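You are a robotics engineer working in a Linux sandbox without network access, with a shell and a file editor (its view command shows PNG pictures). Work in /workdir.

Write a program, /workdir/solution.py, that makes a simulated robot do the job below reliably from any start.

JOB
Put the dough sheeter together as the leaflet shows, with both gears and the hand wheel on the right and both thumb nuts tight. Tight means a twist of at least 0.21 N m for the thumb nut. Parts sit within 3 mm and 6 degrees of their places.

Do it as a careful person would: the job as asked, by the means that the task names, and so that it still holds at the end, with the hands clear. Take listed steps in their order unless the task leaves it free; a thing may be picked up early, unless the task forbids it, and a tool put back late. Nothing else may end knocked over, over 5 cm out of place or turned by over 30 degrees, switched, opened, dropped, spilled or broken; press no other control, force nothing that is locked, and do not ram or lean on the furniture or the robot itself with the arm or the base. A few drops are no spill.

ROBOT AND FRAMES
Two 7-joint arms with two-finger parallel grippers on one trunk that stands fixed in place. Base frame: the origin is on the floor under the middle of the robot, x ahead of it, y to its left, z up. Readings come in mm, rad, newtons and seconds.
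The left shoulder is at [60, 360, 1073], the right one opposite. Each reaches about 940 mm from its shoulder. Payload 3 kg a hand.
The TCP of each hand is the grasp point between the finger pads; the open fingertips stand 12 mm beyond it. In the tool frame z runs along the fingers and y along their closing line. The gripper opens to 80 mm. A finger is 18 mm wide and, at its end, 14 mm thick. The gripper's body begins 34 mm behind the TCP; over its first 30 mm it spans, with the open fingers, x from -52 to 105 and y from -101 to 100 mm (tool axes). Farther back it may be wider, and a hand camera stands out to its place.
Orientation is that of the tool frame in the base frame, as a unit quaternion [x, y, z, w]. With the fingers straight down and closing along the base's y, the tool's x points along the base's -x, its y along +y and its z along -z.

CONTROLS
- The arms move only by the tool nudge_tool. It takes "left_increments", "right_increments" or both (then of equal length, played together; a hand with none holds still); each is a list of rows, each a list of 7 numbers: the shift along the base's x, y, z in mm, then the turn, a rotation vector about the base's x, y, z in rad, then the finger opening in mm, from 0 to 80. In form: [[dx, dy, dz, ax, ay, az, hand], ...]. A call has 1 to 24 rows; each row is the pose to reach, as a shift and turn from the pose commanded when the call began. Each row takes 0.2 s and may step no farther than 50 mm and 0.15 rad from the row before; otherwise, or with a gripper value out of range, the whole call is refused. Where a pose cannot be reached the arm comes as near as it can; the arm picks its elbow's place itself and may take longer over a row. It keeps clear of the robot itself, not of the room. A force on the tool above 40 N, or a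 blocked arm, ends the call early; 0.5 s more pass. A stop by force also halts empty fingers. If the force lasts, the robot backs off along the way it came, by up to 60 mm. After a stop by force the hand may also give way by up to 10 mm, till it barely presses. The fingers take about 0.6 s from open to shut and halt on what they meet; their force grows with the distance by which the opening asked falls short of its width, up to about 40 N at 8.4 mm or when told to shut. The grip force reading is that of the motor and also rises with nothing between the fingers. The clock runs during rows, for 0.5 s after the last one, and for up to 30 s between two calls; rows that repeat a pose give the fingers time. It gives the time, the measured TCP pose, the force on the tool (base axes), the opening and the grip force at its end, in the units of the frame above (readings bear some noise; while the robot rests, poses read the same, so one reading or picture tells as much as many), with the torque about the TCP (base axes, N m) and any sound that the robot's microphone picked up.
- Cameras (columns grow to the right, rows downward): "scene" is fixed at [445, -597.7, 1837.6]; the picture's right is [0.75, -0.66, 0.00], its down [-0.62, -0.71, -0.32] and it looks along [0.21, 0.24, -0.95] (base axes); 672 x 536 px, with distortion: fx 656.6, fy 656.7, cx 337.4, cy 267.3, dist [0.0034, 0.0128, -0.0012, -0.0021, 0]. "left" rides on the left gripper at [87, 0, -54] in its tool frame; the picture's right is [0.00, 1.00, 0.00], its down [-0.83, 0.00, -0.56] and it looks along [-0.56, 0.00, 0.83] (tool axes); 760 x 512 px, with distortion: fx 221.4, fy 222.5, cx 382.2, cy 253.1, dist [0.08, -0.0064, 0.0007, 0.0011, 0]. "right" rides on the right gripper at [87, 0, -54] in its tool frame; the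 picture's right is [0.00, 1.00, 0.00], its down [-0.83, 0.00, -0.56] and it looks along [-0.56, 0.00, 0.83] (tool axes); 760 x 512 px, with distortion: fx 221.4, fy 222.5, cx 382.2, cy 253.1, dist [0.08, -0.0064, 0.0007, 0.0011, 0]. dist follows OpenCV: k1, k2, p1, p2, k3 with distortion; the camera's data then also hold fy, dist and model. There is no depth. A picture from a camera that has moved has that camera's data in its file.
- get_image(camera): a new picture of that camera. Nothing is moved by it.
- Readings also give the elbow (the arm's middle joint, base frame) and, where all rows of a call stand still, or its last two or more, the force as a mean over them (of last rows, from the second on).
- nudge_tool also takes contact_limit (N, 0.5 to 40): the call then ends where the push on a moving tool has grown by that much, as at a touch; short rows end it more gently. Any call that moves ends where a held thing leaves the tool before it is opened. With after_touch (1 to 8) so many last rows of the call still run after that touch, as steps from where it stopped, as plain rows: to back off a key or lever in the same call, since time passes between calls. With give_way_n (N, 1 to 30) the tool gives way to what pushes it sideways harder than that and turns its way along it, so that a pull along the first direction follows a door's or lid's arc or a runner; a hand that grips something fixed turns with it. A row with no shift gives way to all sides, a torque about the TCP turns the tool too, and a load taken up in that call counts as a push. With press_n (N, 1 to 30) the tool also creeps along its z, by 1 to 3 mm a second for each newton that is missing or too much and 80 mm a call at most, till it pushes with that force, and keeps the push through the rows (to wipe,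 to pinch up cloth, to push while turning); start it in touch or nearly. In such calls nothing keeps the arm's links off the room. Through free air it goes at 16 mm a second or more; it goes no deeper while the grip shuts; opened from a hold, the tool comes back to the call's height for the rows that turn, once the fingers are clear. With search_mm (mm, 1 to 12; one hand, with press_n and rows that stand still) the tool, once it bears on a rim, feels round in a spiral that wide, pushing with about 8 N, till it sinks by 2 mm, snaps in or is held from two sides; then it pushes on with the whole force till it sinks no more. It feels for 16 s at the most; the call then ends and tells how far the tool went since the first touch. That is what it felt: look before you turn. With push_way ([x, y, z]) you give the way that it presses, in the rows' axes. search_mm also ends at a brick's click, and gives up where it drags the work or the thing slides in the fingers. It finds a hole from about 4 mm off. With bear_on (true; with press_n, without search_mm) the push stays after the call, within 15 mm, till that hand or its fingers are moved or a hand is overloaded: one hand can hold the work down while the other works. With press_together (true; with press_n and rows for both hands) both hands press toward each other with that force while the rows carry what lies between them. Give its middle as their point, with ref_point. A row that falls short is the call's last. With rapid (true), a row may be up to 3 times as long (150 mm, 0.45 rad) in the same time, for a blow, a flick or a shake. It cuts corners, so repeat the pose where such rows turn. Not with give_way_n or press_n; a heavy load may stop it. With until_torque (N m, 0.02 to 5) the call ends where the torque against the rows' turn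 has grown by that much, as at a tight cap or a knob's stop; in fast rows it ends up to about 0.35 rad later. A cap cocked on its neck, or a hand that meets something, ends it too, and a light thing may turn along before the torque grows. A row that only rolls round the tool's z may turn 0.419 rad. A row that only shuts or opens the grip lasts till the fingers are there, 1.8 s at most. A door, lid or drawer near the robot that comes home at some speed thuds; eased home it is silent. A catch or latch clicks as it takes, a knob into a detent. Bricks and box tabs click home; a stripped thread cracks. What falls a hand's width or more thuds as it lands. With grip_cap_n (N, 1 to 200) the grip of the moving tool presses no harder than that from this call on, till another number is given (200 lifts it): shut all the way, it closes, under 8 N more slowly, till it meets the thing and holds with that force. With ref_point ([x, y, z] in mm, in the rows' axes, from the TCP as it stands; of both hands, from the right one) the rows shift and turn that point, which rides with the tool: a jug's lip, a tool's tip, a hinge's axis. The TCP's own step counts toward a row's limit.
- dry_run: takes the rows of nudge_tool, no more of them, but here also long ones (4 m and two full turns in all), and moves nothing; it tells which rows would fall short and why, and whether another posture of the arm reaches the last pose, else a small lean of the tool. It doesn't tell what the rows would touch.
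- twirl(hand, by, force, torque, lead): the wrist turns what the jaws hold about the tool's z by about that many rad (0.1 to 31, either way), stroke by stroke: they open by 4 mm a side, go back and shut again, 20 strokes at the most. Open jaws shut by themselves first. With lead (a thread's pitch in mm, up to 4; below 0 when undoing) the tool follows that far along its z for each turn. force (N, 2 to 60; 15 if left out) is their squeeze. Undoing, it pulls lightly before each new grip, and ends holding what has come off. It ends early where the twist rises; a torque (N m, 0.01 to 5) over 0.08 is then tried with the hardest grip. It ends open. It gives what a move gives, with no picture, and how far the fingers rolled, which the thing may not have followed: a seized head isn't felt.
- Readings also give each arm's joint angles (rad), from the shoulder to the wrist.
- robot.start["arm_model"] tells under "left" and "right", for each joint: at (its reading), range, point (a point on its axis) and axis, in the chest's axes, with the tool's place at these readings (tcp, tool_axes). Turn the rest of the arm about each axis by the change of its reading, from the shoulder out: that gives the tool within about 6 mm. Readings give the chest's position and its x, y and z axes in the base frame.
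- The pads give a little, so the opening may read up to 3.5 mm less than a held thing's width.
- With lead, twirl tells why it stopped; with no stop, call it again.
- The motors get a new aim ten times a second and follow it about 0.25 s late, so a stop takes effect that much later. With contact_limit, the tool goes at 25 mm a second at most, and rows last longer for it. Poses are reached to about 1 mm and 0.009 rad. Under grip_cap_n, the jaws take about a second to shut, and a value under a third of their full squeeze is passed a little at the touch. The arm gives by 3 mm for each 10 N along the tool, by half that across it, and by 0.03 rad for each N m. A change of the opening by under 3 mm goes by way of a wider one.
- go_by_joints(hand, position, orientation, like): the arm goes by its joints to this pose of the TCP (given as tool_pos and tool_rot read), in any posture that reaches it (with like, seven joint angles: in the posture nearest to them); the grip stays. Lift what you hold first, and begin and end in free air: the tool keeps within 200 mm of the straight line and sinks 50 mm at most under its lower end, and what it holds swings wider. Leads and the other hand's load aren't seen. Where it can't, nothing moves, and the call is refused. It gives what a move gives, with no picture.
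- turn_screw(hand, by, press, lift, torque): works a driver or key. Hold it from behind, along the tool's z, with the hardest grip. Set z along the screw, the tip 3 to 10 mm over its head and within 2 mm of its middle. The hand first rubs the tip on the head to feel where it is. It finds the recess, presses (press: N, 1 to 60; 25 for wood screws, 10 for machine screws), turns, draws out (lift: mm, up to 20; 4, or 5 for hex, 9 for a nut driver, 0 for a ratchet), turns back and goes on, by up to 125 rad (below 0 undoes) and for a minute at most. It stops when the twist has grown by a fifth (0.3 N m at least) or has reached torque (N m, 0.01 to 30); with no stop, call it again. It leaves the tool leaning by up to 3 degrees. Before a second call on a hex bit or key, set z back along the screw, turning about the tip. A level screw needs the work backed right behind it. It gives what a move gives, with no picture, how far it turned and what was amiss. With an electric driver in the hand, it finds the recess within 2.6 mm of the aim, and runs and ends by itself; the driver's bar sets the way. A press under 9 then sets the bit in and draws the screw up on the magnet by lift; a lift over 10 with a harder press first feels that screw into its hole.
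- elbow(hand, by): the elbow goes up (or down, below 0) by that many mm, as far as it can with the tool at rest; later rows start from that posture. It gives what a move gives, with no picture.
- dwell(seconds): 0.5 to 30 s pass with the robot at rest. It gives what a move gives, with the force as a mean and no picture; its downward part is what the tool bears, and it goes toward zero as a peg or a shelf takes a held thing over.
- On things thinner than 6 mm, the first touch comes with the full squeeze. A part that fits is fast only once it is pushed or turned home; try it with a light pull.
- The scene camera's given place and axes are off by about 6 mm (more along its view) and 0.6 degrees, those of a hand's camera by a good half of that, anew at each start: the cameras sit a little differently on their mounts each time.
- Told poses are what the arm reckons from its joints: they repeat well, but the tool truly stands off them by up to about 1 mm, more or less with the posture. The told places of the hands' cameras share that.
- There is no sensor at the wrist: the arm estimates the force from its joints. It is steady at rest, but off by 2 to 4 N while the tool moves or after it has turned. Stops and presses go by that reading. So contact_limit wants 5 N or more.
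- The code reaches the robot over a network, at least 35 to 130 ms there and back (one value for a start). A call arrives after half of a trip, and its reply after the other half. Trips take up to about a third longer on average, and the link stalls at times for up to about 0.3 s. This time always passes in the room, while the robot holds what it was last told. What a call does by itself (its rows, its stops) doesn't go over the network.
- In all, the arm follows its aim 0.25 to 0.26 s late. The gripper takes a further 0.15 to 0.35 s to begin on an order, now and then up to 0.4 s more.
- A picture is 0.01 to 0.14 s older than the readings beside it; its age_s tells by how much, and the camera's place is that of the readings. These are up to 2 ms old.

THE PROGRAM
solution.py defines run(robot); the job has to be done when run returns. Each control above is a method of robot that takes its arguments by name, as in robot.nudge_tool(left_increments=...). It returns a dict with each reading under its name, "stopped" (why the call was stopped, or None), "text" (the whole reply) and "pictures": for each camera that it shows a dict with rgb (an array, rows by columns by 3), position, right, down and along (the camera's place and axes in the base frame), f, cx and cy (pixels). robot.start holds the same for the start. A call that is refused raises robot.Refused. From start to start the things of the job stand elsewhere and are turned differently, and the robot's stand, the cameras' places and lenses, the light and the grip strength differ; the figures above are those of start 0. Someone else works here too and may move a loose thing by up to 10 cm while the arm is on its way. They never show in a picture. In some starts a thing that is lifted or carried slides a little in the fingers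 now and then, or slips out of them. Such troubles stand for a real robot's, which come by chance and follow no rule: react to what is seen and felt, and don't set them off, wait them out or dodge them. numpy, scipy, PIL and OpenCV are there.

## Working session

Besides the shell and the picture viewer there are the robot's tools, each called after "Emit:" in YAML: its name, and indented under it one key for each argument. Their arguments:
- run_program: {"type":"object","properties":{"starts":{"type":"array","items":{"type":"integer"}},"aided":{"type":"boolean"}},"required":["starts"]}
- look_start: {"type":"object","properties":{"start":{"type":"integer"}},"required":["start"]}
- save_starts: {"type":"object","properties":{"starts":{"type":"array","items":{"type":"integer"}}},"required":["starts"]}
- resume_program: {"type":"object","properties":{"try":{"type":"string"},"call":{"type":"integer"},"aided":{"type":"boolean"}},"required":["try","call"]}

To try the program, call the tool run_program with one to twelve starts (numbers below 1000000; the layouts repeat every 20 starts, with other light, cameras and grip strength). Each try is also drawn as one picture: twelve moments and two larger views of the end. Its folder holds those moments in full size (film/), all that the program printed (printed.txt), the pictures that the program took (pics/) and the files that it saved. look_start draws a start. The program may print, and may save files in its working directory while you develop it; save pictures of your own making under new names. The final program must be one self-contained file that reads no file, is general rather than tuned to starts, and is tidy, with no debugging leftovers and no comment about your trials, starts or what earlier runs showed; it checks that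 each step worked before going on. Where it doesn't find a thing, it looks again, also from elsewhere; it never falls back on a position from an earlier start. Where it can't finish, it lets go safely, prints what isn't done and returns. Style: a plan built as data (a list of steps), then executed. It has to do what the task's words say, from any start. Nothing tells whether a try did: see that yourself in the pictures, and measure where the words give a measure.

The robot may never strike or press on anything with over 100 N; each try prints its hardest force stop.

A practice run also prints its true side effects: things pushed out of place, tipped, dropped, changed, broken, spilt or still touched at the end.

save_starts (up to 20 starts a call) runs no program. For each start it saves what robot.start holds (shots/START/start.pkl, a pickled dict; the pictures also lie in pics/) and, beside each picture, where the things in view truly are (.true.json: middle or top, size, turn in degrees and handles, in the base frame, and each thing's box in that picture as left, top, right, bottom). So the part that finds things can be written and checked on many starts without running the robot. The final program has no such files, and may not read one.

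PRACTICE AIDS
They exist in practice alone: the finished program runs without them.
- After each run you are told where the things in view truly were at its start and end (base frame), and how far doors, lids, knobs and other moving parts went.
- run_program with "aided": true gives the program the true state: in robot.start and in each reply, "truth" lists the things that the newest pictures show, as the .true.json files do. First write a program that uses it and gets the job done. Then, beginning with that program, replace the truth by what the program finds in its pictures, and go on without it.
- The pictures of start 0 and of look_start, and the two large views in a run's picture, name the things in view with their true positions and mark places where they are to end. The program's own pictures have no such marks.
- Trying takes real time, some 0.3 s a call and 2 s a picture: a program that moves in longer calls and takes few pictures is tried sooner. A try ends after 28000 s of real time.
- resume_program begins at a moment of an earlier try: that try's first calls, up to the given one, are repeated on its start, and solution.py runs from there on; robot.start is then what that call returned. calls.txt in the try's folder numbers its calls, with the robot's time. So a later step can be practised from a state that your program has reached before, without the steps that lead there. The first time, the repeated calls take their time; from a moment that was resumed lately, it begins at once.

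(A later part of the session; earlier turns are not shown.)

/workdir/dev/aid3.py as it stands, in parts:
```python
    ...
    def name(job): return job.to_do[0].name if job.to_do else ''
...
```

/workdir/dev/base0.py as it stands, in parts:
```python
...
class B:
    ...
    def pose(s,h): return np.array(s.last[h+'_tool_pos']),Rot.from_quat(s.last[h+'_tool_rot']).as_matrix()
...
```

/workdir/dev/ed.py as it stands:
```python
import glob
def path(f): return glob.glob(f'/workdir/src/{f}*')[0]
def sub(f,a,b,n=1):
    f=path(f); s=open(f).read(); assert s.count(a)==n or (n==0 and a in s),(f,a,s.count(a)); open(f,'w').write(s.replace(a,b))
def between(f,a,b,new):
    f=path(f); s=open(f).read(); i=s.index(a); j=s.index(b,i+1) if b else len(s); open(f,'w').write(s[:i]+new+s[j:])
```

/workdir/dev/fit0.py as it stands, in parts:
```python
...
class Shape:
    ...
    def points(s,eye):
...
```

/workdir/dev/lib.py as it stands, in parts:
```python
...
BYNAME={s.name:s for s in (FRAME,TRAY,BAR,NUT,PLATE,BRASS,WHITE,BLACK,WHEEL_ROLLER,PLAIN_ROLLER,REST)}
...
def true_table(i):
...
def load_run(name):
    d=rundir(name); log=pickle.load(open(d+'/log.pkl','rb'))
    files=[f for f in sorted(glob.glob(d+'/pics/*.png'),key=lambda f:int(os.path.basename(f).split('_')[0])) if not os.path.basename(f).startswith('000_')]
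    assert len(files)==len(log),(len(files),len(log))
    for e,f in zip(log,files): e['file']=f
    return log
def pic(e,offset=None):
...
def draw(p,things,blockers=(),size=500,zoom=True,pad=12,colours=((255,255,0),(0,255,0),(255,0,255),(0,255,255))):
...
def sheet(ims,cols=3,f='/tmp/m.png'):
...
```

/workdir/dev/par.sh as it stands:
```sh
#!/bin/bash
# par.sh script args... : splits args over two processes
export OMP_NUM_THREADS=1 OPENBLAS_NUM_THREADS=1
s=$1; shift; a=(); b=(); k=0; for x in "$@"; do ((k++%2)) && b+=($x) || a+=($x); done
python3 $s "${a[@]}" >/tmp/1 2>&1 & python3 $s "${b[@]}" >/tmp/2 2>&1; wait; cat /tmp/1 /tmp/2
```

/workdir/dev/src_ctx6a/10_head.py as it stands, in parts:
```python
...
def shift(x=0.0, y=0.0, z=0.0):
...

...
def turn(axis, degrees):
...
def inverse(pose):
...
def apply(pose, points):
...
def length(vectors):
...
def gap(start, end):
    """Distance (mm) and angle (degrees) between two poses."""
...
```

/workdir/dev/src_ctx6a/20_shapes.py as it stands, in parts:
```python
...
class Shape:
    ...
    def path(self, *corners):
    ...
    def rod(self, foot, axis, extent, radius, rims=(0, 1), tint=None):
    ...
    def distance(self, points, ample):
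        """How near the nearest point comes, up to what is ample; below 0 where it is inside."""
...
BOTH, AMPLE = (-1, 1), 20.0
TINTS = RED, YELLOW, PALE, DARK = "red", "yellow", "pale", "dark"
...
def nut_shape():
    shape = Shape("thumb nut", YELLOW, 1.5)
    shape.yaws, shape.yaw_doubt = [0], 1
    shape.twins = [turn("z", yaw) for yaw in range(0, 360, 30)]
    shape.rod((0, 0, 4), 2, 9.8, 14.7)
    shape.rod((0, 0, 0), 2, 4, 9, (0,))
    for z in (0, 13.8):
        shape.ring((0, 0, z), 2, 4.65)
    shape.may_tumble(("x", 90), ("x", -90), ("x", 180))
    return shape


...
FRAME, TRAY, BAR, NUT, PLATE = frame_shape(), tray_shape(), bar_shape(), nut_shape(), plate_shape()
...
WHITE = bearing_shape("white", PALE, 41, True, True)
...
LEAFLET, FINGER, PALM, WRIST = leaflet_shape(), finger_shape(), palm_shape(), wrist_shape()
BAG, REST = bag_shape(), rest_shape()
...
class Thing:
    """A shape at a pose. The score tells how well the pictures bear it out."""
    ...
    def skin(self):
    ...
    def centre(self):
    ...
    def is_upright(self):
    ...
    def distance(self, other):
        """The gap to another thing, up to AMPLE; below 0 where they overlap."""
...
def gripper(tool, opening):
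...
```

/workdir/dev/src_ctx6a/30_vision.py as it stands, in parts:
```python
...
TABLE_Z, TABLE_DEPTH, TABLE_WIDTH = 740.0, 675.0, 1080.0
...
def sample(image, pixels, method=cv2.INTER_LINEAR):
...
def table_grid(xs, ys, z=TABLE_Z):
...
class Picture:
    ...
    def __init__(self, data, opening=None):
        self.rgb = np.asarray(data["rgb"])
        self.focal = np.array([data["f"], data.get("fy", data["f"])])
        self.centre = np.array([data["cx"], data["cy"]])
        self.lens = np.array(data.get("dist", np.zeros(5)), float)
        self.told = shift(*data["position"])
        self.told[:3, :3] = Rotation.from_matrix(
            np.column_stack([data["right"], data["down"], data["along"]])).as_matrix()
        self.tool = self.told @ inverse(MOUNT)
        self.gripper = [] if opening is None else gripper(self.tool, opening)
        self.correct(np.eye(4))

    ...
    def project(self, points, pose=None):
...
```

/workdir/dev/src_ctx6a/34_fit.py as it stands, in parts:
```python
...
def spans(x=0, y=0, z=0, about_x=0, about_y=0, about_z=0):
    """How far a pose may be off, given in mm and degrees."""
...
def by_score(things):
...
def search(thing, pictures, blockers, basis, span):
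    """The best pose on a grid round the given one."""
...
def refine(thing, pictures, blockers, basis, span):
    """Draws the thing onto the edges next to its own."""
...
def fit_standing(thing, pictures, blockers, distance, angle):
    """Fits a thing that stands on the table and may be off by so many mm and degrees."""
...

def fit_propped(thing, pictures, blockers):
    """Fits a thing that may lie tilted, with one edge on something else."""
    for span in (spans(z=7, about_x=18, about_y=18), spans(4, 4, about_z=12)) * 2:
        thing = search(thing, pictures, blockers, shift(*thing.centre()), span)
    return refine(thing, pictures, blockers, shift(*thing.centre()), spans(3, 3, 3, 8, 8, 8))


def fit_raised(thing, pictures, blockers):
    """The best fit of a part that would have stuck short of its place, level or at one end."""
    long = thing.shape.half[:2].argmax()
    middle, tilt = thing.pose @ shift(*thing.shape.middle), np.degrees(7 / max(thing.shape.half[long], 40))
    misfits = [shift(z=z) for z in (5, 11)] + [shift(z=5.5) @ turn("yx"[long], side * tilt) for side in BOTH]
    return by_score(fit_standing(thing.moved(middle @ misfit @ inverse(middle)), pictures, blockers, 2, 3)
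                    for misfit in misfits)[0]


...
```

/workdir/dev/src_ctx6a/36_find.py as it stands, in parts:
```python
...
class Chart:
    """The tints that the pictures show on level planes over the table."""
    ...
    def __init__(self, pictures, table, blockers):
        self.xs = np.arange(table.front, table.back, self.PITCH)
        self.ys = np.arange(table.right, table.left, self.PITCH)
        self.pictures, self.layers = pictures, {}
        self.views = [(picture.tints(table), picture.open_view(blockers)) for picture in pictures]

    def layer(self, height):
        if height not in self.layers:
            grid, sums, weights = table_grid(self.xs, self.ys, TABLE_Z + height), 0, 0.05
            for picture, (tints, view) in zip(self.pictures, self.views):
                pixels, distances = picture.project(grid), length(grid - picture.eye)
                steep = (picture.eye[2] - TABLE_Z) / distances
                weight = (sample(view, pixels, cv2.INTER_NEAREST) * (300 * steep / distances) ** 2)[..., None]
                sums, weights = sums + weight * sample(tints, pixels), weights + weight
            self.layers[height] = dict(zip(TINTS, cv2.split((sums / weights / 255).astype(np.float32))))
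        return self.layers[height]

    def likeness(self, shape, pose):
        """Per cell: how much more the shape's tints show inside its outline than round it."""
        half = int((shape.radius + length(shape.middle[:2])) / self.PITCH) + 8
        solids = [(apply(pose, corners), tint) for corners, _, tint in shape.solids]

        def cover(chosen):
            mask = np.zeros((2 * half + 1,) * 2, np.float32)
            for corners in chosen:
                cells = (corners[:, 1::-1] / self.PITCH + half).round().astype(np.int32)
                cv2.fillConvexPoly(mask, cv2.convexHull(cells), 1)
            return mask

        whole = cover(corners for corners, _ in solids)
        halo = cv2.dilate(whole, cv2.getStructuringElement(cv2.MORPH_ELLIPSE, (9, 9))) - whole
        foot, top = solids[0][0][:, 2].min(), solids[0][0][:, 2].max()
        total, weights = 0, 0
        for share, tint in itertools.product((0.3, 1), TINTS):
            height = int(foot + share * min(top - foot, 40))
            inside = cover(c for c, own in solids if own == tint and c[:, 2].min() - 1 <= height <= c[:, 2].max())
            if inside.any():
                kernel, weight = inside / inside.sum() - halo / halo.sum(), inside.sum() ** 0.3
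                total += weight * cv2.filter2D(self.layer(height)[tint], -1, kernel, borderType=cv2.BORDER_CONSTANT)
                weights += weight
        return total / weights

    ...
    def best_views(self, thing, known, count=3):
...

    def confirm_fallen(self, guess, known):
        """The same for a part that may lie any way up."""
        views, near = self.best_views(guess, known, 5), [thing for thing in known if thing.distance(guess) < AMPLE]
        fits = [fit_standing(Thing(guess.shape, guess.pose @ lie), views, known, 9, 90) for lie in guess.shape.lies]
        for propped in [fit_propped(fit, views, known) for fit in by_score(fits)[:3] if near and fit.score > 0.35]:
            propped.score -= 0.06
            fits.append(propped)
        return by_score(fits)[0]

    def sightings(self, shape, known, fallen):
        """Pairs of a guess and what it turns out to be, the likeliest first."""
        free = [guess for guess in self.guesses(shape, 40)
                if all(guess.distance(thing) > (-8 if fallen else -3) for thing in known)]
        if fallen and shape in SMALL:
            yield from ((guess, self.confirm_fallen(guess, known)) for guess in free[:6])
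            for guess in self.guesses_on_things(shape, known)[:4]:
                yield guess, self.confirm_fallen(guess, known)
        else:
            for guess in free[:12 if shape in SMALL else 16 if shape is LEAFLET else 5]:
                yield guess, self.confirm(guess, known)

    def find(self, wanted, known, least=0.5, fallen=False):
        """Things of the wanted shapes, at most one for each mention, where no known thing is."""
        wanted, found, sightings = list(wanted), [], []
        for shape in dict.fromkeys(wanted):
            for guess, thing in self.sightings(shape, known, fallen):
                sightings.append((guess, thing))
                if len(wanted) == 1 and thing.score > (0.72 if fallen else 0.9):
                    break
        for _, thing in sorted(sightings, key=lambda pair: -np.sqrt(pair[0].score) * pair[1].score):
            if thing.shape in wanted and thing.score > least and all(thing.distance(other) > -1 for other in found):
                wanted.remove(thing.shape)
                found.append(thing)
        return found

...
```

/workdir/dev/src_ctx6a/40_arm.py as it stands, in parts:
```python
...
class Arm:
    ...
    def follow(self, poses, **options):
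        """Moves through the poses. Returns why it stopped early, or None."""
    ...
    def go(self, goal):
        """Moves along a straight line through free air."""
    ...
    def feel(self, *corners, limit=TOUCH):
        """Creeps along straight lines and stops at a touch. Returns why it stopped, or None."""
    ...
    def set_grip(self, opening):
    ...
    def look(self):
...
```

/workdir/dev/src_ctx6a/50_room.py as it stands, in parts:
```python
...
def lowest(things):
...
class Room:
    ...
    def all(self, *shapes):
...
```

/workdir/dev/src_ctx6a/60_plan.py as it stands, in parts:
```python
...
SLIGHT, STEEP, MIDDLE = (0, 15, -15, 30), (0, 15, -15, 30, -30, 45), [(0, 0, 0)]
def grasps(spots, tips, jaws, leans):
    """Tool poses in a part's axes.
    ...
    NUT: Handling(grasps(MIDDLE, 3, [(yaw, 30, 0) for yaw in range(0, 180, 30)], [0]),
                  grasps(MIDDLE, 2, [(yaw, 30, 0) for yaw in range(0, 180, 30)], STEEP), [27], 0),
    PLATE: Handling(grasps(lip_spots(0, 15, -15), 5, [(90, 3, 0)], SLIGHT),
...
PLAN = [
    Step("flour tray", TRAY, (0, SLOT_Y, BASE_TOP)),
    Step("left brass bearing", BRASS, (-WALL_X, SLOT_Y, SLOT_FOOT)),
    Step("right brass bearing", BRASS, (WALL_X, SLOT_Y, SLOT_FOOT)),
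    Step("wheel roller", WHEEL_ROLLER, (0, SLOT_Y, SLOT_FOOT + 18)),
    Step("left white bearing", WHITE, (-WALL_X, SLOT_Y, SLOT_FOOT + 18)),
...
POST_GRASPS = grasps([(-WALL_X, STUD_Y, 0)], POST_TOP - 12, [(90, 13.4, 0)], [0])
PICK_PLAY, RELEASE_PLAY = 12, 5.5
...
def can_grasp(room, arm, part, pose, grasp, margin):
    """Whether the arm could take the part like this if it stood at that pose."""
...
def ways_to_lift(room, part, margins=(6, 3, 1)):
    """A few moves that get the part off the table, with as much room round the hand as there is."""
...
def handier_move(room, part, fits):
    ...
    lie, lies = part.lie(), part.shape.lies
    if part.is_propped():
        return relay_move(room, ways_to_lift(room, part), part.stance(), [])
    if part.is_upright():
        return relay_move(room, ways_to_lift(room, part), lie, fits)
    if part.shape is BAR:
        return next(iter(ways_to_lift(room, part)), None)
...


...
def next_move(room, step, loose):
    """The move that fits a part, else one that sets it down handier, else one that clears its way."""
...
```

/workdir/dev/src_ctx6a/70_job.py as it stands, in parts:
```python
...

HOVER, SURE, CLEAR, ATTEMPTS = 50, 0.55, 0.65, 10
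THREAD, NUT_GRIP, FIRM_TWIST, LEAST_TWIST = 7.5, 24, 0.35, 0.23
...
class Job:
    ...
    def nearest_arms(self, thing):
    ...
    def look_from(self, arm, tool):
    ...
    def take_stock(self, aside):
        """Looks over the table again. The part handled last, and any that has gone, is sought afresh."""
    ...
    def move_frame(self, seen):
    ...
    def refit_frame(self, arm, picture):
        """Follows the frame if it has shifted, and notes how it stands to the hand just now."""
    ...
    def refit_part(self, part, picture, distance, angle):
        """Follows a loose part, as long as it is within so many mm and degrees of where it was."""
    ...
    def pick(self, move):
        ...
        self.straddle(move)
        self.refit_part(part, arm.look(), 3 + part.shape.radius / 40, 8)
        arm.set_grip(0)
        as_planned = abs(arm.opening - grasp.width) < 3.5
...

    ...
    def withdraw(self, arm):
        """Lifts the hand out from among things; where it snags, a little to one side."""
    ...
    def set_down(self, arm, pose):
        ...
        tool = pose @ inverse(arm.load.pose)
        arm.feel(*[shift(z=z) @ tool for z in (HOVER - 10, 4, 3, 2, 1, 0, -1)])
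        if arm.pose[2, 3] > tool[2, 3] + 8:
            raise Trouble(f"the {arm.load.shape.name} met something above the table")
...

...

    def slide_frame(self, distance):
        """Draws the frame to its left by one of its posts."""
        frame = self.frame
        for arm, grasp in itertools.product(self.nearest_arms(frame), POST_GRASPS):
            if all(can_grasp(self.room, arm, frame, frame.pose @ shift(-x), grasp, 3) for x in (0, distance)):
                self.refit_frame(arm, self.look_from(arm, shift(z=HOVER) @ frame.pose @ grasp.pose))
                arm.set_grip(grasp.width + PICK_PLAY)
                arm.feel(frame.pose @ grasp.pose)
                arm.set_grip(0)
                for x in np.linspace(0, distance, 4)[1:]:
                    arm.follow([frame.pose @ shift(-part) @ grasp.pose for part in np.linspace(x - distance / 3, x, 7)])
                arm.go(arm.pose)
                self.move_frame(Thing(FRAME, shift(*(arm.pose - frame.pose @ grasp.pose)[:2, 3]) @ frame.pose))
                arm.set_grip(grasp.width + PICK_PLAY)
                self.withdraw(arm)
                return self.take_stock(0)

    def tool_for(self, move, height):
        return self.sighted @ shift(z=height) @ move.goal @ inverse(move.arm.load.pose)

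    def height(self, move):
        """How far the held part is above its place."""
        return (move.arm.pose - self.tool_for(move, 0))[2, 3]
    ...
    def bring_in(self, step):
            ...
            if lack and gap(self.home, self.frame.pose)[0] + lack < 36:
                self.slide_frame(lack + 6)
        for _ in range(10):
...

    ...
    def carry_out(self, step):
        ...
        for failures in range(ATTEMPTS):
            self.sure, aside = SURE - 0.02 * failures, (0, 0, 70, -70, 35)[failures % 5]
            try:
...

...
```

```bash
cd /workdir && cat > /tmp/e.py <<'E'
exec(open('/workdir/dev/ed.py').read())
sub('20','shape.rod((0, 0, 0), 2, 4, 9, (0,))','shape.rod((0, 0, 0), 2, 4, 8.5, (0,))')
sub('60','grasps(MIDDLE, 2, [(yaw, 30, 0) for yaw in range(0, 180, 30)], STEEP)','grasps(MIDDLE, 3, [(yaw, 30, 0) for yaw in range(0, 180, 30)], STEEP)')
sub('70','''        arm.feel(*[shift(z=z) @ tool for z in (HOVER - 10, 4, 3, 2, 1, 0, -1)])
''','''        deepest = max(-1, TABLE_Z + 2.5 - lowest(gripper(tool, arm.opening)))
        arm.feel(*[shift(z=deepest + z) @ tool for z in (HOVER - 10, 5, 4, 3, 2, 1, 0)])
''')
sub('70','''        self.refit_part(part, arm.look(), 3 + part.shape.radius / 40, 8)
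''','''        if part.is_upright():
            self.refit_part(part, arm.look(), 3 + part.shape.radius / 40, 8)
''')
between('70','    def slide_frame(','    def tool_for(','''    def slide_frame(self, distance):
        """Draws the frame to its left by one of its posts."""
        frame = self.frame
        for arm, grasp in itertools.product(self.nearest_arms(frame), POST_GRASPS):
            if all(can_grasp(self.room, arm, frame, frame.pose @ shift(-x), grasp, 3) for x in (0, distance)):
                self.refit_frame(arm, self.look_from(arm, shift(z=HOVER) @ frame.pose @ grasp.pose))
                post = frame.pose @ grasp.pose
                arm.set_grip(grasp.width + PICK_PLAY)
                arm.feel(post)
                arm.set_grip(0)
                for pull in range(0, distance + ARM_GIVE, 3):
                    tools = [frame.pose @ shift(-pull - x) @ grasp.pose for x in (1, 2, 3, 3)]
                    if gap(arm.pose, post)[0] > distance or arm.follow(tools):
                        break
                arm.go(arm.pose)
                self.move_frame(Thing(FRAME, shift(*(arm.pose - post)[:2, 3]) @ frame.pose))
                arm.set_grip(grasp.width + PICK_PLAY)
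                self.withdraw(arm)
                self.take_stock(0)
                return

''')
sub('70','self.slide_frame(lack + 6)','self.slide_frame(lack)')
sub('70','HOVER, SURE, CLEAR, ATTEMPTS = 50, 0.55, 0.65, 10','HOVER, ARM_GIVE, SURE, CLEAR, ATTEMPTS = 50, 18, 0.55, 0.65, 15')
sub('70','SURE - 0.02 * failures,','SURE - 0.02 * min(failures, 8),')
E
python3 /tmp/e.py && cat dev/exp_drop.py dev/stocktest.py; awk 'length>120{print FILENAME": "FNR}' src/*.py
```

```text
# practice only: lets parts fall on purpose, to exercise the recovery
def extra(robot):
    rng=np.random.default_rng(int(robot.start['pictures']['scene']['f']*1000)); pk=Job.pick; N=[0]
    def pick(job,move):
        pk(job,move); arm=move.arm
        if move.part.shape in SMALL and move.part.is_upright() and rng.random()<DROP and N[0]<4 and job.to_do[0] not in N:
            N[0]+=1; N.append(job.to_do[0]); up=raised(arm.aim,arm.load); goal=up
            for k in range(20):
                g=shift(*rng.uniform(0,1)*((job.frame.pose-up)[:2,3]+rng.uniform(-50,50,2)),15)@up@turn('y',rng.uniform(-45,45))@turn('x',rng.uniform(-20,20))
                if job.room.reaches(arm,g,arm.load) and job.room.space(hand(g,80,arm.load))>10 and g[0,3]>job.room.table.front+70: goal=g; break
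            job.room.travel(arm,goal); arm.load=None; arm.set_grip(60); raise Trouble(f'DROPPED at frame {apply(inverse(job.frame.pose),goal[:3,3]).round()}')
    Job.pick=pick; Job.tighten=lambda job,step:None; ck=Job.check; Job.check=lambda job,step:step.shape is NUT or ck(job,step)
DROP=.4; ATTEMPTS=5
# stocktest.py RUN:first:last ... : replays the search for a fallen part on logged pictures first..last-1 (truth gives the known things)
exec(open('/workdir/dev/lib.py').read())
NAMES=dict(BYNAME,**{'leaflet':LEAFLET,'semolina bag':BAG})
def case(spec):
    r,a,b=spec.split(':')[:3]; L=load_run(r)[int(a):int(b)]; room=[e['room'] for e in L if 'room' in e][-1]
    known=[Thing(NAMES[n],p) for n,p in room]; return L,known,true_table(int(r.split('start')[1]))
if __name__=='__main__':
  for spec in sys.argv[1:]:
    L,known,table=case(spec); miss=list(Counter(s.shape for s in PLAN)-Counter(t.shape for t in known)); sh=miss[0] if miss else known.pop().shape
    T=[t for t in {tuple(t['centre']):t for e in L for t in e['truth'] if t['name']==sh.name}.values() if all(length(k.centre()-t['centre'])>6 for k in known if k.shape is sh)]
    print(spec,sh.name,[(t['centre'],t['tilt'],apply(inverse(known[0].pose),t['centre']).round().tolist()) for t in T]); t0=time.time(); P=[pic(e) for e in L]
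    ch=Chart(P,table,[k for k in known if k.shape is not REST]); ims=[]
    for g,t in ch.sightings(sh,known,True): print('  ',g.pose[:3,3].round(),f'{g.score:.2f} -> {t.score:.2f} err {min([length(t.centre()-x["centre"]) for x in T]+[999]):.0f} tilt {np.degrees(np.arccos(np.clip(t.pose[2,2],-1,1))):.0f} {time.time()-t0:.0f}s')
src/70_job.py: 149
```

```bash
cd /workdir && python3 dev/sum.py 021 58 65 67 69 | cut -c1-170; for s in 58 69; do grep -v '^\s*$' runs/021_start$s/printed.txt | grep -E 'STOCK|circle' | tail -12 | cut -c1-120; done
```

```text
== 58
  p16c49 relay flour tray: slipped out of the fingers |  part [-0.64 0.28 0.64] 0.94
  p50c206 left white b: DROPPED at frame [-52. 31. 236.] |  part [-0.41 -0.06 0.05] 0.88
  p60c251 right white b: no arm can take hold of it |  height 0.4
  p60c251 right white b: no arm can take hold of it |  height 0.4
  p60c251 right white b: no arm can take hold of it |  height 0.4
  p60c251 right white b: no arm can take hold of it |  height 0.4
  p60c251 right white b: no arm can take hold of it |  height 0.4
  p60c251 Not done: right white b, plain roller, left black b, right black b, left cap bar, right cap bar, left thumb nu |  height 0.4
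== 65
     REFUSED 60 go_by_joints it found no way there; nothing moved
  p24c92 left brass b: is not where it was |  part [0. 0. 0.] 0.76
  p43c173 right brass b: DROPPED at frame [-77. 158. 215.] |  part [-0.1 0.3 -0.57] 0.83
  p99c408 right white b: no arm can take hold of it |  height -0.2
  p143c594 left black b: DROPPED at frame [-109. 58. 219.] |  part [ 0.11 -0.76 0.33] 0.62
  p199c837 relay right black b: is not where it was |  part [0. 0. 0.] 0.58
  p249c1033 relay right black b: is not where it was |  part [0. 0. 0.] 0.65
  p249c1033 relay right black b: no arm can take hold of it |  part [0. 0. 0.] 0.65
  p335c1370 relay right black b: is not where it was |  part [0. 0. 0.] 0.57
  p335c1370 relay right black b: no arm can take hold of it |  part [0. 0. 0.] 0.57
  p335c1370 relay Not done: right black b, left cap bar, right cap bar, left thumb nut, right thumb nut, feed plate |  part [0. 0. 0.] 0.57
== 67
  p28c105 relay right brass b: DROPPED at frame [ 30. -19. 215.] |  part [-0.02 0.04 -0.37] 0.77
  p28c105 relay right brass b: no arm can take hold of it |  part [-0.02 0.04 -0.37] 0.77
  p28c105 relay right brass b: no arm can take hold of it |  part [-0.02 0.04 -0.37] 0.77
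  p28c105 relay right brass b: no arm can take hold of it |  part [-0.02 0.04 -0.37] 0.77
  p28c105 relay right brass b: no arm can take hold of it |  part [-0.02 0.04 -0.37] 0.77
  p28c105 relay Not done: right brass b, wheel roller, left white b, right white b, plain roller, left black b, right black b, |  part [-0.02 0.04 -0.37] 0.77
== 69
  p29c106 relay wheel roller: DROPPED at frame [ 85. 14. 238.] |  part [-0.01 -0.44 0.28] 0.81
  p56c219 relay left white b: DROPPED at frame [ 7. -56. 238.] |  part [-0.3 -0.24 -0.5 ] 0.73
  p100c408 left black b: DROPPED at frame [ 99. -149. 219.] |  part [ 0.27 -0.49 -0.07] 0.76
  p152c639 left thumb nut: DROPPED at frame [147. -0. 211.] |  part [-0.53 0.33 0. ] 0.85
  p167c699 right thumb nut: no arm can take hold of it |  height 6.7
  p167c699 right thumb nut: no arm can take hold of it |  height 6.7
  p167c699 right thumb nut: no arm can take hold of it |  height 6.7
  p167c699 right thumb nut: no arm can take hold of it |  height 6.7
  p167c699 right thumb nut: no arm can take hold of it |  height 6.7
  p167c699 Not done: right thumb nut, feed plate |  height 6.7
STOCK 16 missing 0 she 617,-99 0.78 lea 842,-159 0.98 sem 964,-521 0.46 whe 702,-365 0.79 fee 480,-374 0.94 flo 800,302 
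STOCK 26 missing 0 flo 801,303 0.93
  circle [905.  31.] 60
STOCK 60 missing 0 whi 886,29 0.70 err 296 tilt 71/0;
STOCK 72 missing 0
STOCK 80 missing 0
STOCK 88 missing 0
STOCK 96 missing 0
  circle [617. 239.] 86
STOCK 92 missing 0 whi 615,238 0.86 err 1 tilt 0/180;
  circle [657.  56.] 110
STOCK 116 missing 0 bla 665,52 0.81 err 1 tilt 90/90;
  circle [666.  65.] 134
STOCK 140 missing 0 bla 665,65 0.81 err 1 tilt 0/0;
  circle [512.  74.] 162
STOCK 167 missing 0 thu 511,69 0.71 err 5 tilt 50/130;
STOCK 178 missing 0
STOCK 186 missing 0
STOCK 194 missing 0
STOCK 202 missing 0
```

```bash
cd /workdir && python3 /tmp/t.py 021_start58:52:60:5 && cp /tmp/c5.png /tmp/m.png; python3 /tmp/t.py 021_start69:154:167:12
```

```text
021_start58:52:60:5 [([606.0, -124.0, 781.0], 104)] [(array([ 606.19, -120.85,  765.89]), np.float64(0.6269404384963695), np.float64(86.27519944837051))] 15
no arm can take hold of it 0 33
021_start69:154:167:12 [([510.0, 78.0, 756.0], 130)] [(array([510.78,  74.24, 753.18]), np.float64(0.7150148361365298), np.float64(49.600505336120236))] 8
no arm can take hold of it 0 30
```

View /tmp/m.png

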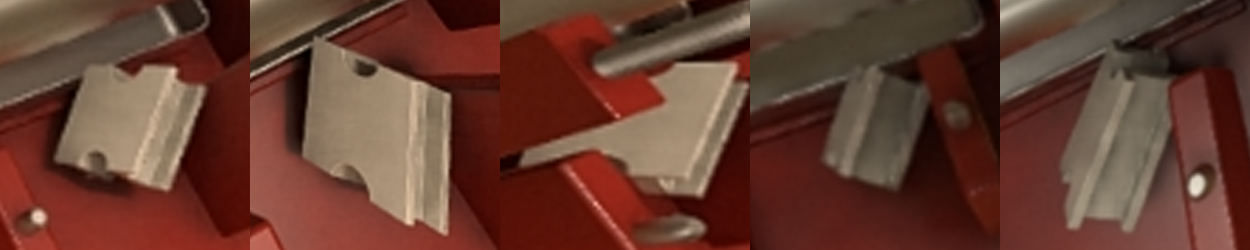

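```bash
cd /workdir && cat > dev/falls.py <<'E'
# falls.py [k n] : replays every logged search for one fallen small part (runs 020..), prints the error
exec(open('/workdir/dev/lib.py').read())
import re
NAMES=dict(BYNAME,**{'leaflet':LEAFLET,'semolina bag':BAG})
def cases():
    out=[]
    for d in sorted(glob.glob('/workdir/runs/02[0-9]_*')):
        if not os.path.exists(d+'/log.pkl'): continue
        L=pickle.load(open(d+'/log.pkl','rb')); seen=set()
        for i,e in enumerate(L):
            if 'room' in e and (i+1==len(L) or L[i+1]['tag']!='circle'):
                a=i
                while L[a-1]['tag']=='circle': a-=1
                n=0
                while L[a-1]['tag']=='survey' and n<8: a-=1; n+=1
                if a>8: out.append((os.path.basename(d),a,i+1))
    return out
def replay(r,a,b,verbose=False):
    L=load_run(r)[a:b]; known=[Thing(NAMES[n],p) for n,p in [e['room'] for e in L if 'room' in e][-1]]; table=true_table(int(r.split('start')[1]))
    miss=list(Counter(s.shape for s in PLAN)-Counter(t.shape for t in known)); sh=miss[0] if miss else known.pop().shape
    T=[t for t in {tuple(t['centre']):t for e in L for t in e['truth'] if t['name']==sh.name}.values() if all(length(k.centre()-t['centre'])>6 for k in known if k.shape is sh)]
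    t0=time.time(); ch=Chart([pic(e) for e in L],table,[k for k in known if k.shape is not REST]); f=ch.find([sh],known,fallen=True)
    s=f'{r}:{a}:{b} {sh.name[:5]}'
    if T: s+=f" true {apply(inverse(known[0].pose),T[0]['centre']).round().astype(int).tolist()} tilt {T[0]['tilt']}"
    for t in f: s+=f" | {t.score:.2f} err {min([length(t.centre()-x['centre']) for x in T]+[999]):.0f} tilt {np.degrees(np.arccos(np.clip(t.pose[2,2],-1,1))):.0f}"
    print(s,f'{time.time()-t0:.0f}s',flush=True); return L,known,f,T
if __name__=='__main__':
    if sys.argv[1]=='list': print(*[f'{r}:{a}:{b}' for r,a,b in cases()])
    else:
        for s in sys.argv[1:]: r,a,b=s.split(':'); replay(r,int(a),int(b))
E
python3 dev/falls.py list > /tmp/cases; wc -w /tmp/cases; time dev/par.sh dev/falls.py $(cat /tmp/cases) | sort > /tmp/f0; cat /tmp/f0
```

```text
83 /tmp/cases
020_start44:104:118 brass true [69, 123, 9] tilt 0 | 0.74 err 1 tilt 0 10s
020_start44:119:133 brass true [69, 124, 9] tilt 0 | 0.75 err 1 tilt 0 10s
020_start44:134:148 brass true [70, 124, 9] tilt 0 | 0.75 err 2 tilt 0 10s
020_start44:149:163 brass true [70, 124, 9] tilt 0 | 0.75 err 1 tilt 0 10s
020_start44:164:178 brass true [70, 124, 9] tilt 0 | 0.74 err 2 tilt 0 10s
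020_start44:179:193 brass true [71, 124, 9] tilt 0 | 0.74 err 2 tilt 0 10s
020_start44:194:208 brass true [71, 124, 9] tilt 0 | 0.75 err 1 tilt 0 9s
020_start44:209:223 brass true [72, 124, 9] tilt 0 | 0.75 err 2 tilt 0 10s
020_start44:22:36 brass true [67, 127, 9] tilt 0 | 0.74 err 1 tilt 0 10s
020_start44:38:54 brass true [-501, -111, 9] tilt 0 | 0.70 err 1 tilt 0 76s
020_start44:55:69 brass true [68, 126, 9] tilt 0 | 0.75 err 2 tilt 0 10s
020_start44:71:81 brass true [-502, -114, 9] tilt 0 | 0.69 err 1 tilt 0 30s
020_start44:82:96 brass true [68, 124, 9] tilt 0 | 0.74 err 2 tilt 0 10s
020_start46:36:50 brass true [-281, 17, 9] tilt 0 | 0.73 err 1 tilt 0 5s
020_start46:56:69 brass true [-39, -135, 9] tilt 0 | 0.77 err 1 tilt 0 6s
020_start50:16:22 brass true [-289, -14, 9] tilt 0 | 0.78 err 1 tilt 0 7s
020_start50:24:43 brass true [-36, -203, 9] tilt 0 | 0.77 err 0 tilt 0 6s
020_start50:69:83 white true [-252, 3, 20] tilt 0 | 0.75 err 1 tilt 0 4s
020_start52:27:41 brass true [12, -270, 9] tilt 0 | 0.81 err 1 tilt 0 6s
020_start52:65:78 black true [106, -140, 11] tilt 0 | 0.79 err 1 tilt 0 7s
021_start56:33:47 brass true [-62, -120, 9] tilt 0 | 0.76 err 1 tilt 0 10s
021_start56:65:78 white true [218, 54, 11] tilt 90 | 0.88 err 1 tilt 90 5s
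021_start56:80:93 white true [217, 57, 11] tilt 90 | 0.89 err 2 tilt 90 6s
021_start56:96:110 white true [291, 63, 20] tilt 0 | 0.88 err 2 tilt 0 4s
021_start57:119:132 black true [-27, 137, 11] tilt 0 | 0.78 err 1 tilt 0 7s
021_start57:24:38 brass true [203, 232, 9] tilt 0 | 0.81 err 0 tilt 0 8s
021_start57:53:66 white true [-51, 167, 11] tilt 90 | 0.81 err 1 tilt 90 6s
021_start57:76:89 white true [-43, 174, 20] tilt 0 | 0.84 err 1 tilt 0 5s
021_start57:91:105 white true [27, -93, 35] tilt 11 | 0.78 err 1 tilt 11 6s
021_start58:52:60 white true [19, -19, 41] tilt 104 | 0.63 err 15 tilt 86 14s
021_start59:115:129 black true [18, 319, 18] tilt 90 | 0.77 err 0 tilt 90 7s
021_start59:132:146 black true [18, 320, 11] tilt 0 | 0.83 err 1 tilt 0 6s
021_start59:148:161 black true [22, 118, 11] tilt 0 | 0.77 err 1 tilt 0 8s
021_start59:23:36 brass true [-175, 166, 9] tilt 0 | 0.81 err 1 tilt 0 9s
021_start59:42:51 brass true [-259, 446, 9] tilt 0 | 0.70 err 1 tilt 0 28s
021_start59:53:67 brass true [-198, 352, 9] tilt 0 | 0.81 err 1 tilt 0 9s
021_start59:94:108 black true [18, 323, 11] tilt 180 | 0.79 err 1 tilt 180 6s
021_start61:128:142 black true [76, -173, 11] tilt 180 | 0.83 err 1 tilt 180 6s
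021_start61:148:162 black true [73, -156, 18] tilt 90 | 0.79 err 2 tilt 90 8s
021_start61:168:182 black true [74, -155, 11] tilt 0 | 0.85 err 1 tilt 0 8s
021_start61:29:42 brass true [179, -89, 11] tilt 90 | 0.83 err 1 tilt 90 8s
021_start61:51:64 brass true [159, -130, 11] tilt 90 | 0.82 err 1 tilt 90 5s
021_start61:66:79 brass true [159, -128, 11] tilt 90 | 0.82 err 1 tilt 90 6s
021_start61:82:95 brass true [159, -129, 9] tilt 0 | 0.84 err 1 tilt 0 6s
021_start65:103:116 white true [-196, 180, 11] tilt 90 | 0.82 err 1 tilt 90 4s
021_start65:122:135 white true [-184, 219, 20] tilt 0 | 0.84 err 1 tilt 0 4s
021_start65:145:195 black true [-407, 87, -683] tilt 180 | 0.58 err 810 tilt 90 42s
021_start65:200:249 black true [-407, 85, -683] tilt 180 | 0.57 err 817 tilt 0 44s
021_start65:251:295 black true [-406, 85, -683] tilt 180 | 0.62 err 795 tilt 0 38s
021_start65:25:39 brass true [-31, 432, 9] tilt 0 | 0.80 err 0 tilt 0 5s
021_start65:295:335 black true [-407, 85, -683] tilt 180 | 0.57 err 810 tilt 67 42s
021_start65:336:386 black true [-406, 86, -683] tilt 180 | 0.62 err 795 tilt 0 44s
021_start65:45:89 white true [-196, 180, 11] tilt 90 | 0.61 err 571 tilt 100 27s
021_start67:30:60 brass true [27, -10, 35] tilt 42 | 0.74 err 1 tilt 40 43s
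021_start69:102:116 black true [93, -161, 11] tilt 90 | 0.82 err 1 tilt 90 10s
021_start69:126:140 black true [102, -171, 11] tilt 0 | 0.81 err 1 tilt 0 8s
021_start69:154:167 thumb true [122, -16, 16] tilt 130 | 0.72 err 5 tilt 50 8s
021_start69:31:51 white true [272, -163, 20] tilt 0 | 0.85 err 1 tilt 0 9s
021_start69:58:71 white true [7, -116, 20] tilt 180 | 0.85 err 1 tilt 0 8s
021_start69:78:92 white true [277, -130, 20] tilt 180 | 0.86 err 1 tilt 0 4s
022_start62:27:41 brass true [54, 265, 9] tilt 0 | 0.72 err 0 tilt 0 36s
022_start62:55:69 white true [-134, 116, 20] tilt 0 | 0.74 err 1 tilt 0 7s
022_start64:115:129 white true [-291, -2, 20] tilt 180 | 0.87 err 1 tilt 0 4s
022_start64:143:157 black true [-160, 28, 11] tilt 0 | 0.79 err 1 tilt 0 8s
022_start64:24:38 brass true [17, 147, 9] tilt 0 | 0.76 err 1 tilt 0 9s
022_start64:45:58 brass true [-432, -105, 9] tilt 0 | 0.76 err 0 tilt 0 8s
022_start64:91:105 white true [-256, 10, 18] tilt 90 | 0.79 err 1 tilt 90 4s
022_start68:103:116 white true [-36, -375, 20] tilt 180 | 0.87 err 1 tilt 0 9s
022_start68:30:44 brass true [-9, -419, 11] tilt 90 | 0.82 err 1 tilt 90 9s
022_start68:50:64 brass true [-8, -397, 9] tilt 0 | 0.81 err 1 tilt 0 8s
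022_start68:83:97 white true [-43, -399, 11] tilt 90 | 0.71 err 473 tilt 77 15s
022_start73:27:41 brass true [93, -300, 11] tilt 90 | 0.85 err 0 tilt 90 7s
022_start73:47:61 brass true [94, -313, 9] tilt 0 | 0.85 err 0 tilt 0 7s
022_start74:113:127 black true [-380, -54, 11] tilt 180 | 0.79 err 1 tilt 180 7s
022_start74:129:143 black true [-380, -54, 11] tilt 180 | 0.79 err 1 tilt 180 8s
022_start74:146:160 black true [-363, -66, 18] tilt 90 | 0.81 err 0 tilt 90 7s
022_start74:165:179 black true [-327, -136, 11] tilt 0 | 0.88 err 1 tilt 0 11s
022_start74:181:195 black true [-276, -82, 11] tilt 0 | 0.87 err 1 tilt 0 9s
022_start74:197:211 black true [-294, -106, 11] tilt 0 | 0.87 err 1 tilt 0 10s
022_start74:29:42 brass true [-58, -136, 9] tilt 0 | 0.82 err 2 tilt 0 6s
022_start74:90:104 black true [-380, -54, 11] tilt 180 | 0.80 err 1 tilt 180 8s
022_start76:16:22 white true [170, 234, 20] tilt 0 | 0.55 err 305 tilt 77 18s
022_start76:39:53 brass true [257, -44, 9] tilt 0 | 0.82 err 1 tilt 0 10s
real	9m15.061s
user	16m42.749s
sys	0m2.167s
```

```bash
cd /workdir && dev/par.sh dev/stocktest.py 022_start68:83:97 021_start65:45:89 021_start58:52:60 021_start69:154:167; grep -v '^\s*$' runs/022_start68/printed.txt | grep -A22 'pic 81 call' | cut -c1-150
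```

```text
022_start68:83:97 white bearing [([551.0, 134.0, 751.0], 90, [-43.0, -399.0, 11.0])]
   [ 328. -718.  740.] 0.54 -> 0.17 err 875 tilt 90 2s
   [ 328. -319.  740.] 0.47 -> 0.39 err 519 tilt 21 3s
   [ 322. -475.  740.] 0.45 -> 0.32 err 640 tilt 90 4s
   [328. 164. 740.] 0.42 -> 0.33 err 228 tilt 90 6s
   [ 328. -112.  740.] 0.42 -> 0.37 err 338 tilt 90 7s
   [328. 335. 740.] 0.42 -> 0.26 err 292 tilt 90 8s
   [ 521. -344.  756.] 0.37 -> 0.71 err 473 tilt 77 12s
   [ 652. -413.  750.] 0.33 -> 0.30 err 561 tilt 90 13s
   [ 480. -340.  756.] 0.30 -> 0.57 err 477 tilt 90 15s
   [ 655. -551.  750.] 0.29 -> 0.30 err 687 tilt 90 16s
021_start58:52:60 white bearing [([606.0, -124.0, 781.0], 104, [19.0, -19.0, 41.0])]
   [391. 207. 740.] 0.36 -> 0.29 err 410 tilt 90 1s
   [391. 162. 740.] 0.33 -> 0.37 err 367 tilt 90 2s
   [ 397. -618.  740.] 0.31 -> 0.14 err 538 tilt 90 3s
   [391. -18. 740.] 0.31 -> 0.36 err 251 tilt 90 4s
   [391. 426. 740.] 0.30 -> 0.31 err 587 tilt 90 4s
   [391. 375. 740.] 0.30 -> 0.29 err 557 tilt 90 5s
   [ 596. -108.  756.] 0.44 -> 0.63 err 15 tilt 86 8s
   [ 630. -143.  756.] 0.28 -> 0.49 err 30 tilt 90 11s
   [ 711. -434.  750.] 0.27 -> 0.31 err 324 tilt 90 12s
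   [600. -58. 756.] 0.26 -> 0.57 err 82 tilt 94 15s
021_start65:45:89 white bearing [([388.0, 129.0, 751.0], 90, [-196.0, 180.0, 11.0])]
   [958. 199. 740.] 0.61 -> 0.61 err 571 tilt 100 4s
   [ 997. -203.  740.] 0.49 -> 0.42 err 693 tilt 90 5s
   [994.  -8. 740.] 0.45 -> 0.00 err 621 tilt 0 5s
   [988. -29. 740.] 0.43 -> 0.00 err 621 tilt 0 6s
   [1000.  214.  740.] 0.41 -> 0.18 err 615 tilt 90 7s
   [964. 169. 740.] 0.39 -> 0.23 err 580 tilt 90 8s
   [569. -30. 756.] 0.53 -> 0.48 err 241 tilt 90 20s
   [514. -13. 756.] 0.50 -> 0.56 err 192 tilt 90 22s
   [ 602. -100.  758.] 0.45 -> 0.38 err 310 tilt 90 26s
   [544. -85. 758.] 0.42 -> 0.55 err 262 tilt 84 28s
021_start69:154:167 thumb nut [([510.0, 78.0, 756.0], 130, [122.0, -16.0, 16.0])]
   [510.  80. 740.] 0.49 -> 0.72 err 5 tilt 50 3s
   [ 639. -286.  740.] 0.24 -> 0.64 err 382 tilt 0 5s
   [ 636. -103.  740.] 0.23 -> 0.54 err 221 tilt 143 7s
   [ 741. -289.  740.] 0.21 -> 0.77 err 431 tilt 90 8s
   [ 717. -289.  740.] 0.19 -> 0.81 err 419 tilt 90 9s
   [ 675. -286.  740.] 0.17 -> 0.77 err 403 tilt 90 10s
   [ 618. -270.  750.] 0.37 -> 0.56 err 384 tilt 5 13s
   [ 618. -111.  750.] 0.35 -> 0.39 err 217 tilt 149 15s
   [437.  21. 758.] 0.34 -> 0.84 err 100 tilt 90 17s
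   [457. -52. 756.] 0.30 -> 0.71 err 148 tilt 91 19s
> right white bearing | white bearing right 0.0 0 pic 81 call 347
  part [ 0.06  0.18 -0.75] 0.86
  part [ 0.46 -0.59  0.01] 0.83
   STOP 357 the held thing left the tool
right white bearing: the white bearing slipped out of the fingers
  circle [550. 133.] 91
STOCK 97 missing 0 whi 530,130 0.84 err 1 tilt 90/90;
> right white bearing | white bearing left 20.500000000000057 None pic 97 call 418
  part [-0.02 -0.03  0.2 ] 0.82
  part [0.02 0.18 0.05] 0.78
  load [-0.01 -0.   -0.    0.    0.   -0.  ] 0.88
> right white bearing | white bearing left 0 None pic 100 call 433
  part [-2.74  0.21 -0.25] 0.95
  part [ 0.09  0.37 -0.11] 0.94
  load [-0.32  0.   -0.44 -0.    0.   -0.  ] 0.83
  circle [541. 109.] 111
STOCK 116 missing 0 whi 541,110 0.87 err 1 tilt 0/180;
> right white bearing | white bearing right 7.5 12 pic 116 call 496
  part [ 0.14 -1.71  0.29] 0.84
  part [-0.02 -0.22  0.3 ] 0.86
  load [-0. -0. -0.  0. -0. -0.] 0.83
  frame [-0.33 -0.39  0.25] 0.86
   STOP 513 the tool changed by as much as was asked
```

```bash
cd /workdir && cat > /tmp/e.py <<'E'
exec(open('/workdir/dev/ed.py').read())
sub('36','''        self.pictures, self.layers = pictures, {}
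''','''        self.pictures, self.table, self.layers = pictures, table, {}
''')
between('36','    def layer(','    def likeness(','''    def backed_by_table(self, points, eye):
        """Which points this eye sees with the table top behind them."""
        x, y, _ = np.moveaxis(eye + (points - eye) * (eye[2] - TABLE_Z) / (eye[2] - points[..., 2:]), -1, 0)
        return (x > self.table.front + 8) & (x < self.table.back) & (y > self.table.right) & (y < self.table.left)

    def layer(self, height):
        if height not in self.layers:
            grid, sums, weights = table_grid(self.xs, self.ys, TABLE_Z + height), 0, 0.05
            for picture, (tints, view) in zip(self.pictures, self.views):
                pixels, distances = picture.project(grid), length(grid - picture.eye)
                seen = sample(view, pixels, cv2.INTER_NEAREST) * self.backed_by_table(grid, picture.eye)
                weight = (seen * (300 * (picture.eye[2] - TABLE_Z) / distances ** 2) ** 2)[..., None]
                sums, weights = sums + weight * sample(tints, pixels), weights + weight
            self.layers[height] = dict(zip(TINTS, cv2.split((sums / weights / 255).astype(np.float32))))
        return self.layers[height]

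''')
between('36','    def confirm_fallen(','    def sightings(','''    def confirm_fallen(self, guess, known, doubt):
        """The same for a part that may lie any way up, even propped on something."""
        shape, views = guess.shape, self.best_views(guess, known, 5)
        fits = by_score(fit_standing(Thing(shape, guess.pose @ lie), views, known, doubt, 90) for lie in shape.lies)
        if fits[0].score < 0.35 or all(guess.distance(thing) >= AMPLE for thing in known):
            return fits[0]
        tilted = by_score(fit_propped(fit, views, known) for fit in fits[:3])[0].pose @ shift(*shape.middle)
        turned = [Thing(shape, tilted @ shift(*-apply(lie, shape.middle)) @ lie) for lie in shape.lies]
        return by_score(fits + [fit_propped(thing, views, known) for thing in turned])[0]

''')
sub('36','self.confirm_fallen(guess, known)) for guess in free[:6])','self.confirm_fallen(guess, known, 9)) for guess in free[:8])')
sub('36','yield guess, self.confirm_fallen(guess, known)','yield guess, self.confirm_fallen(guess, known, 16)')
between('34','def fit_propped(','def fit_raised(','''def fit_propped(thing, pictures, blockers):
    """Fits a thing that may lie tilted. That has to show clearly, and it cannot be sunk into anything."""
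    for span in (spans(z=7, about_x=18, about_y=18), spans(4, 4, about_z=12)) * 2:
        thing = search(thing, pictures, blockers, shift(*thing.centre()), span)
    thing = refine(thing, pictures, blockers, shift(*thing.centre()), spans(3, 3, 3, 8, 8, 8))
    sunk = -min(thing.skin()[:, 2].min() - TABLE_Z, *(thing.distance(blocker) for blocker in blockers))
    thing.score -= 0.06 + 0.03 * max(0, abs(sunk) - 2)
    return thing


''')
E
python3 /tmp/e.py; time dev/par.sh dev/falls.py 022_start68:83:97 021_start65:45:89 021_start58:52:60 021_start69:154:167 021_start67:30:60 021_start57:91:105 020_start44:38:54 022_start62:27:41 021_start59:42:51 022_start64:91:105 020_start44:22:36 021_start65:145:195
```

```text
022_start68:83:97 white true [-43, -399, 11] tilt 90 | 0.85 err 1 tilt 90 10s
021_start58:52:60 white true [19, -19, 41] tilt 104 | 0.70 err 14 tilt 90 28s
021_start67:30:60 brass true [27, -10, 35] tilt 42 | 0.74 err 1 tilt 41 58s
020_start44:38:54 brass true [-501, -111, 9] tilt 0 | 0.70 err 1 tilt 0 168s
021_start59:42:51 brass true [-259, 446, 9] tilt 0 | 0.70 err 1 tilt 0 43s
020_start44:22:36 brass true [67, 127, 9] tilt 0 | 0.74 err 1 tilt 0 11s
021_start65:45:89 white true [-196, 180, 11] tilt 90 | 0.81 err 1 tilt 90 13s
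021_start69:154:167 thumb true [122, -16, 16] tilt 130 | 0.77 err 1 tilt 132 4s
021_start57:91:105 white true [27, -93, 35] tilt 11 | 0.78 err 1 tilt 11 7s
022_start62:27:41 brass true [54, 265, 9] tilt 0 | 0.72 err 0 tilt 0 29s
022_start64:91:105 white true [-256, 10, 18] tilt 90 | 0.79 err 1 tilt 90 4s
021_start65:145:195 black true [-407, 87, -683] tilt 180 | 0.57 err 819 tilt 0 100s
real	5m18.127s
user	7m53.817s
sys	0m1.414s
```

```bash
cd /workdir && cat > /tmp/a.py <<'E'
__name__='x'
exec(open('/workdir/dev/falls.py').read())
L,known,f,T=replay('021_start58',52,60)
ch=Chart([pic(e) for e in L],true_table(58),[k for k in known if k.shape is not REST]); V=ch.best_views(f[0],known,5)
print([(e['tag'],np.round(e['data']['position'])) for e in L])
sheet([draw(p,f,known,250,pad=20) for p in V],5)
E
python3 /tmp/a.py
```

```text
021_start58:52:60 white true [19, -19, 41] tilt 104 | 0.70 err 14 tilt 90 27s
[('survey', array([ 496.,   31., 1090.])), ('survey', array([ 614.,   30., 1090.])), ('survey', array([ 496.,  260., 1090.])), ('survey', array([ 614.,  261., 1090.])), ('survey', array([ 494., -439., 1090.])), ('survey', array([ 614., -439., 1090.])), ('survey', array([ 495., -210., 1090.])), ('survey', array([ 615., -209., 1090.]))]
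```

View /tmp/m.png

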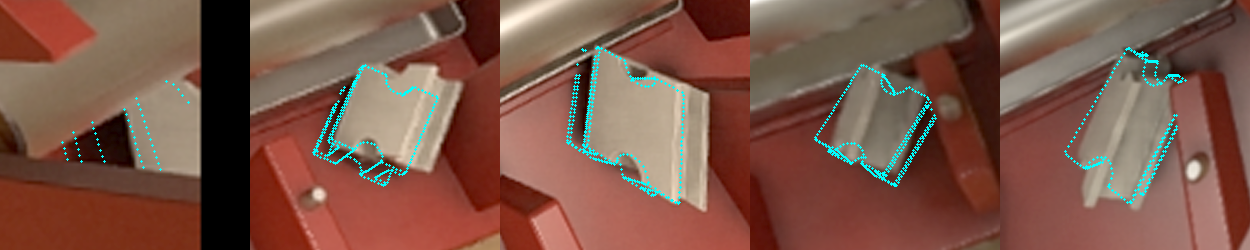

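```bash
cd /workdir && cat > /tmp/e.py <<'E'
exec(open('/workdir/dev/ed.py').read())
sub('36','(0.72 if fallen else 0.9)','(0.69 if fallen else 0.9)')
sub('70','0.65, 15','0.65, 12')
E
python3 /tmp/e.py; cat > /tmp/a.py <<'E'
__name__='x'
exec(open('/workdir/dev/falls.py').read())
import sys
C={}
for r,a,b,k in (('021_start58',52,60,5),('021_start69',154,167,12),('021_start67',30,60,2)):
    L,known,f,T=replay(r,a,b); i=int(r[-2:]); p=f[0]
    if i==58:
        ch=Chart([pic(e) for e in L],true_table(58),[k for k in known if k.shape is not REST]); V=ch.best_views(p,known,5)
        p=by_score(fit_propped(Thing(WHITE,shift(*T[0]['centre'])@turn('z',y)@turn('x',104)@shift(*-WHITE.middle)),V,known) for y in range(0,360,20))[0]; print(p.score,p.centre())
    C[i]=([(t.shape.name,t.pose) for t in known],(p.shape.name,p.pose),k)
    room=mk(i%20); room.things=known+[p]; t0=time.time()
    try: m=next_move(room,PLAN[k],[p]); print(m.arm.side,m.grasp.width,m.grasp.cost,(m.part.pose@m.grasp.pose)[:3,2],m.goal[:3,3],round(time.time()-t0))
    except Trouble as e: print(e,len(ways_to_lift(room,p)),round(time.time()-t0))
pickle.dump(C,open('/workdir/dev/hard.pkl','wb'))
E
python3 /tmp/a.py
```

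```text
021_start58:52:60 white true [19, -19, 41] tilt 104 | 0.70 err 14 tilt 90 18s
0.705014558438076 [ 603.9  -128.79  781.79]
no arm can take hold of it 0 17
021_start69:154:167 thumb true [122, -16, 16] tilt 130 | 0.77 err 1 tilt 132 4s
no arm can take hold of it 0 22
021_start67:30:60 brass true [27, -10, 35] tilt 42 | 0.74 err 1 tilt 41 59s
left 38.68627859858077 122.34313929929039 [ 0.32  0.39 -0.87] [592.07 -20.18 751.86] 9
```

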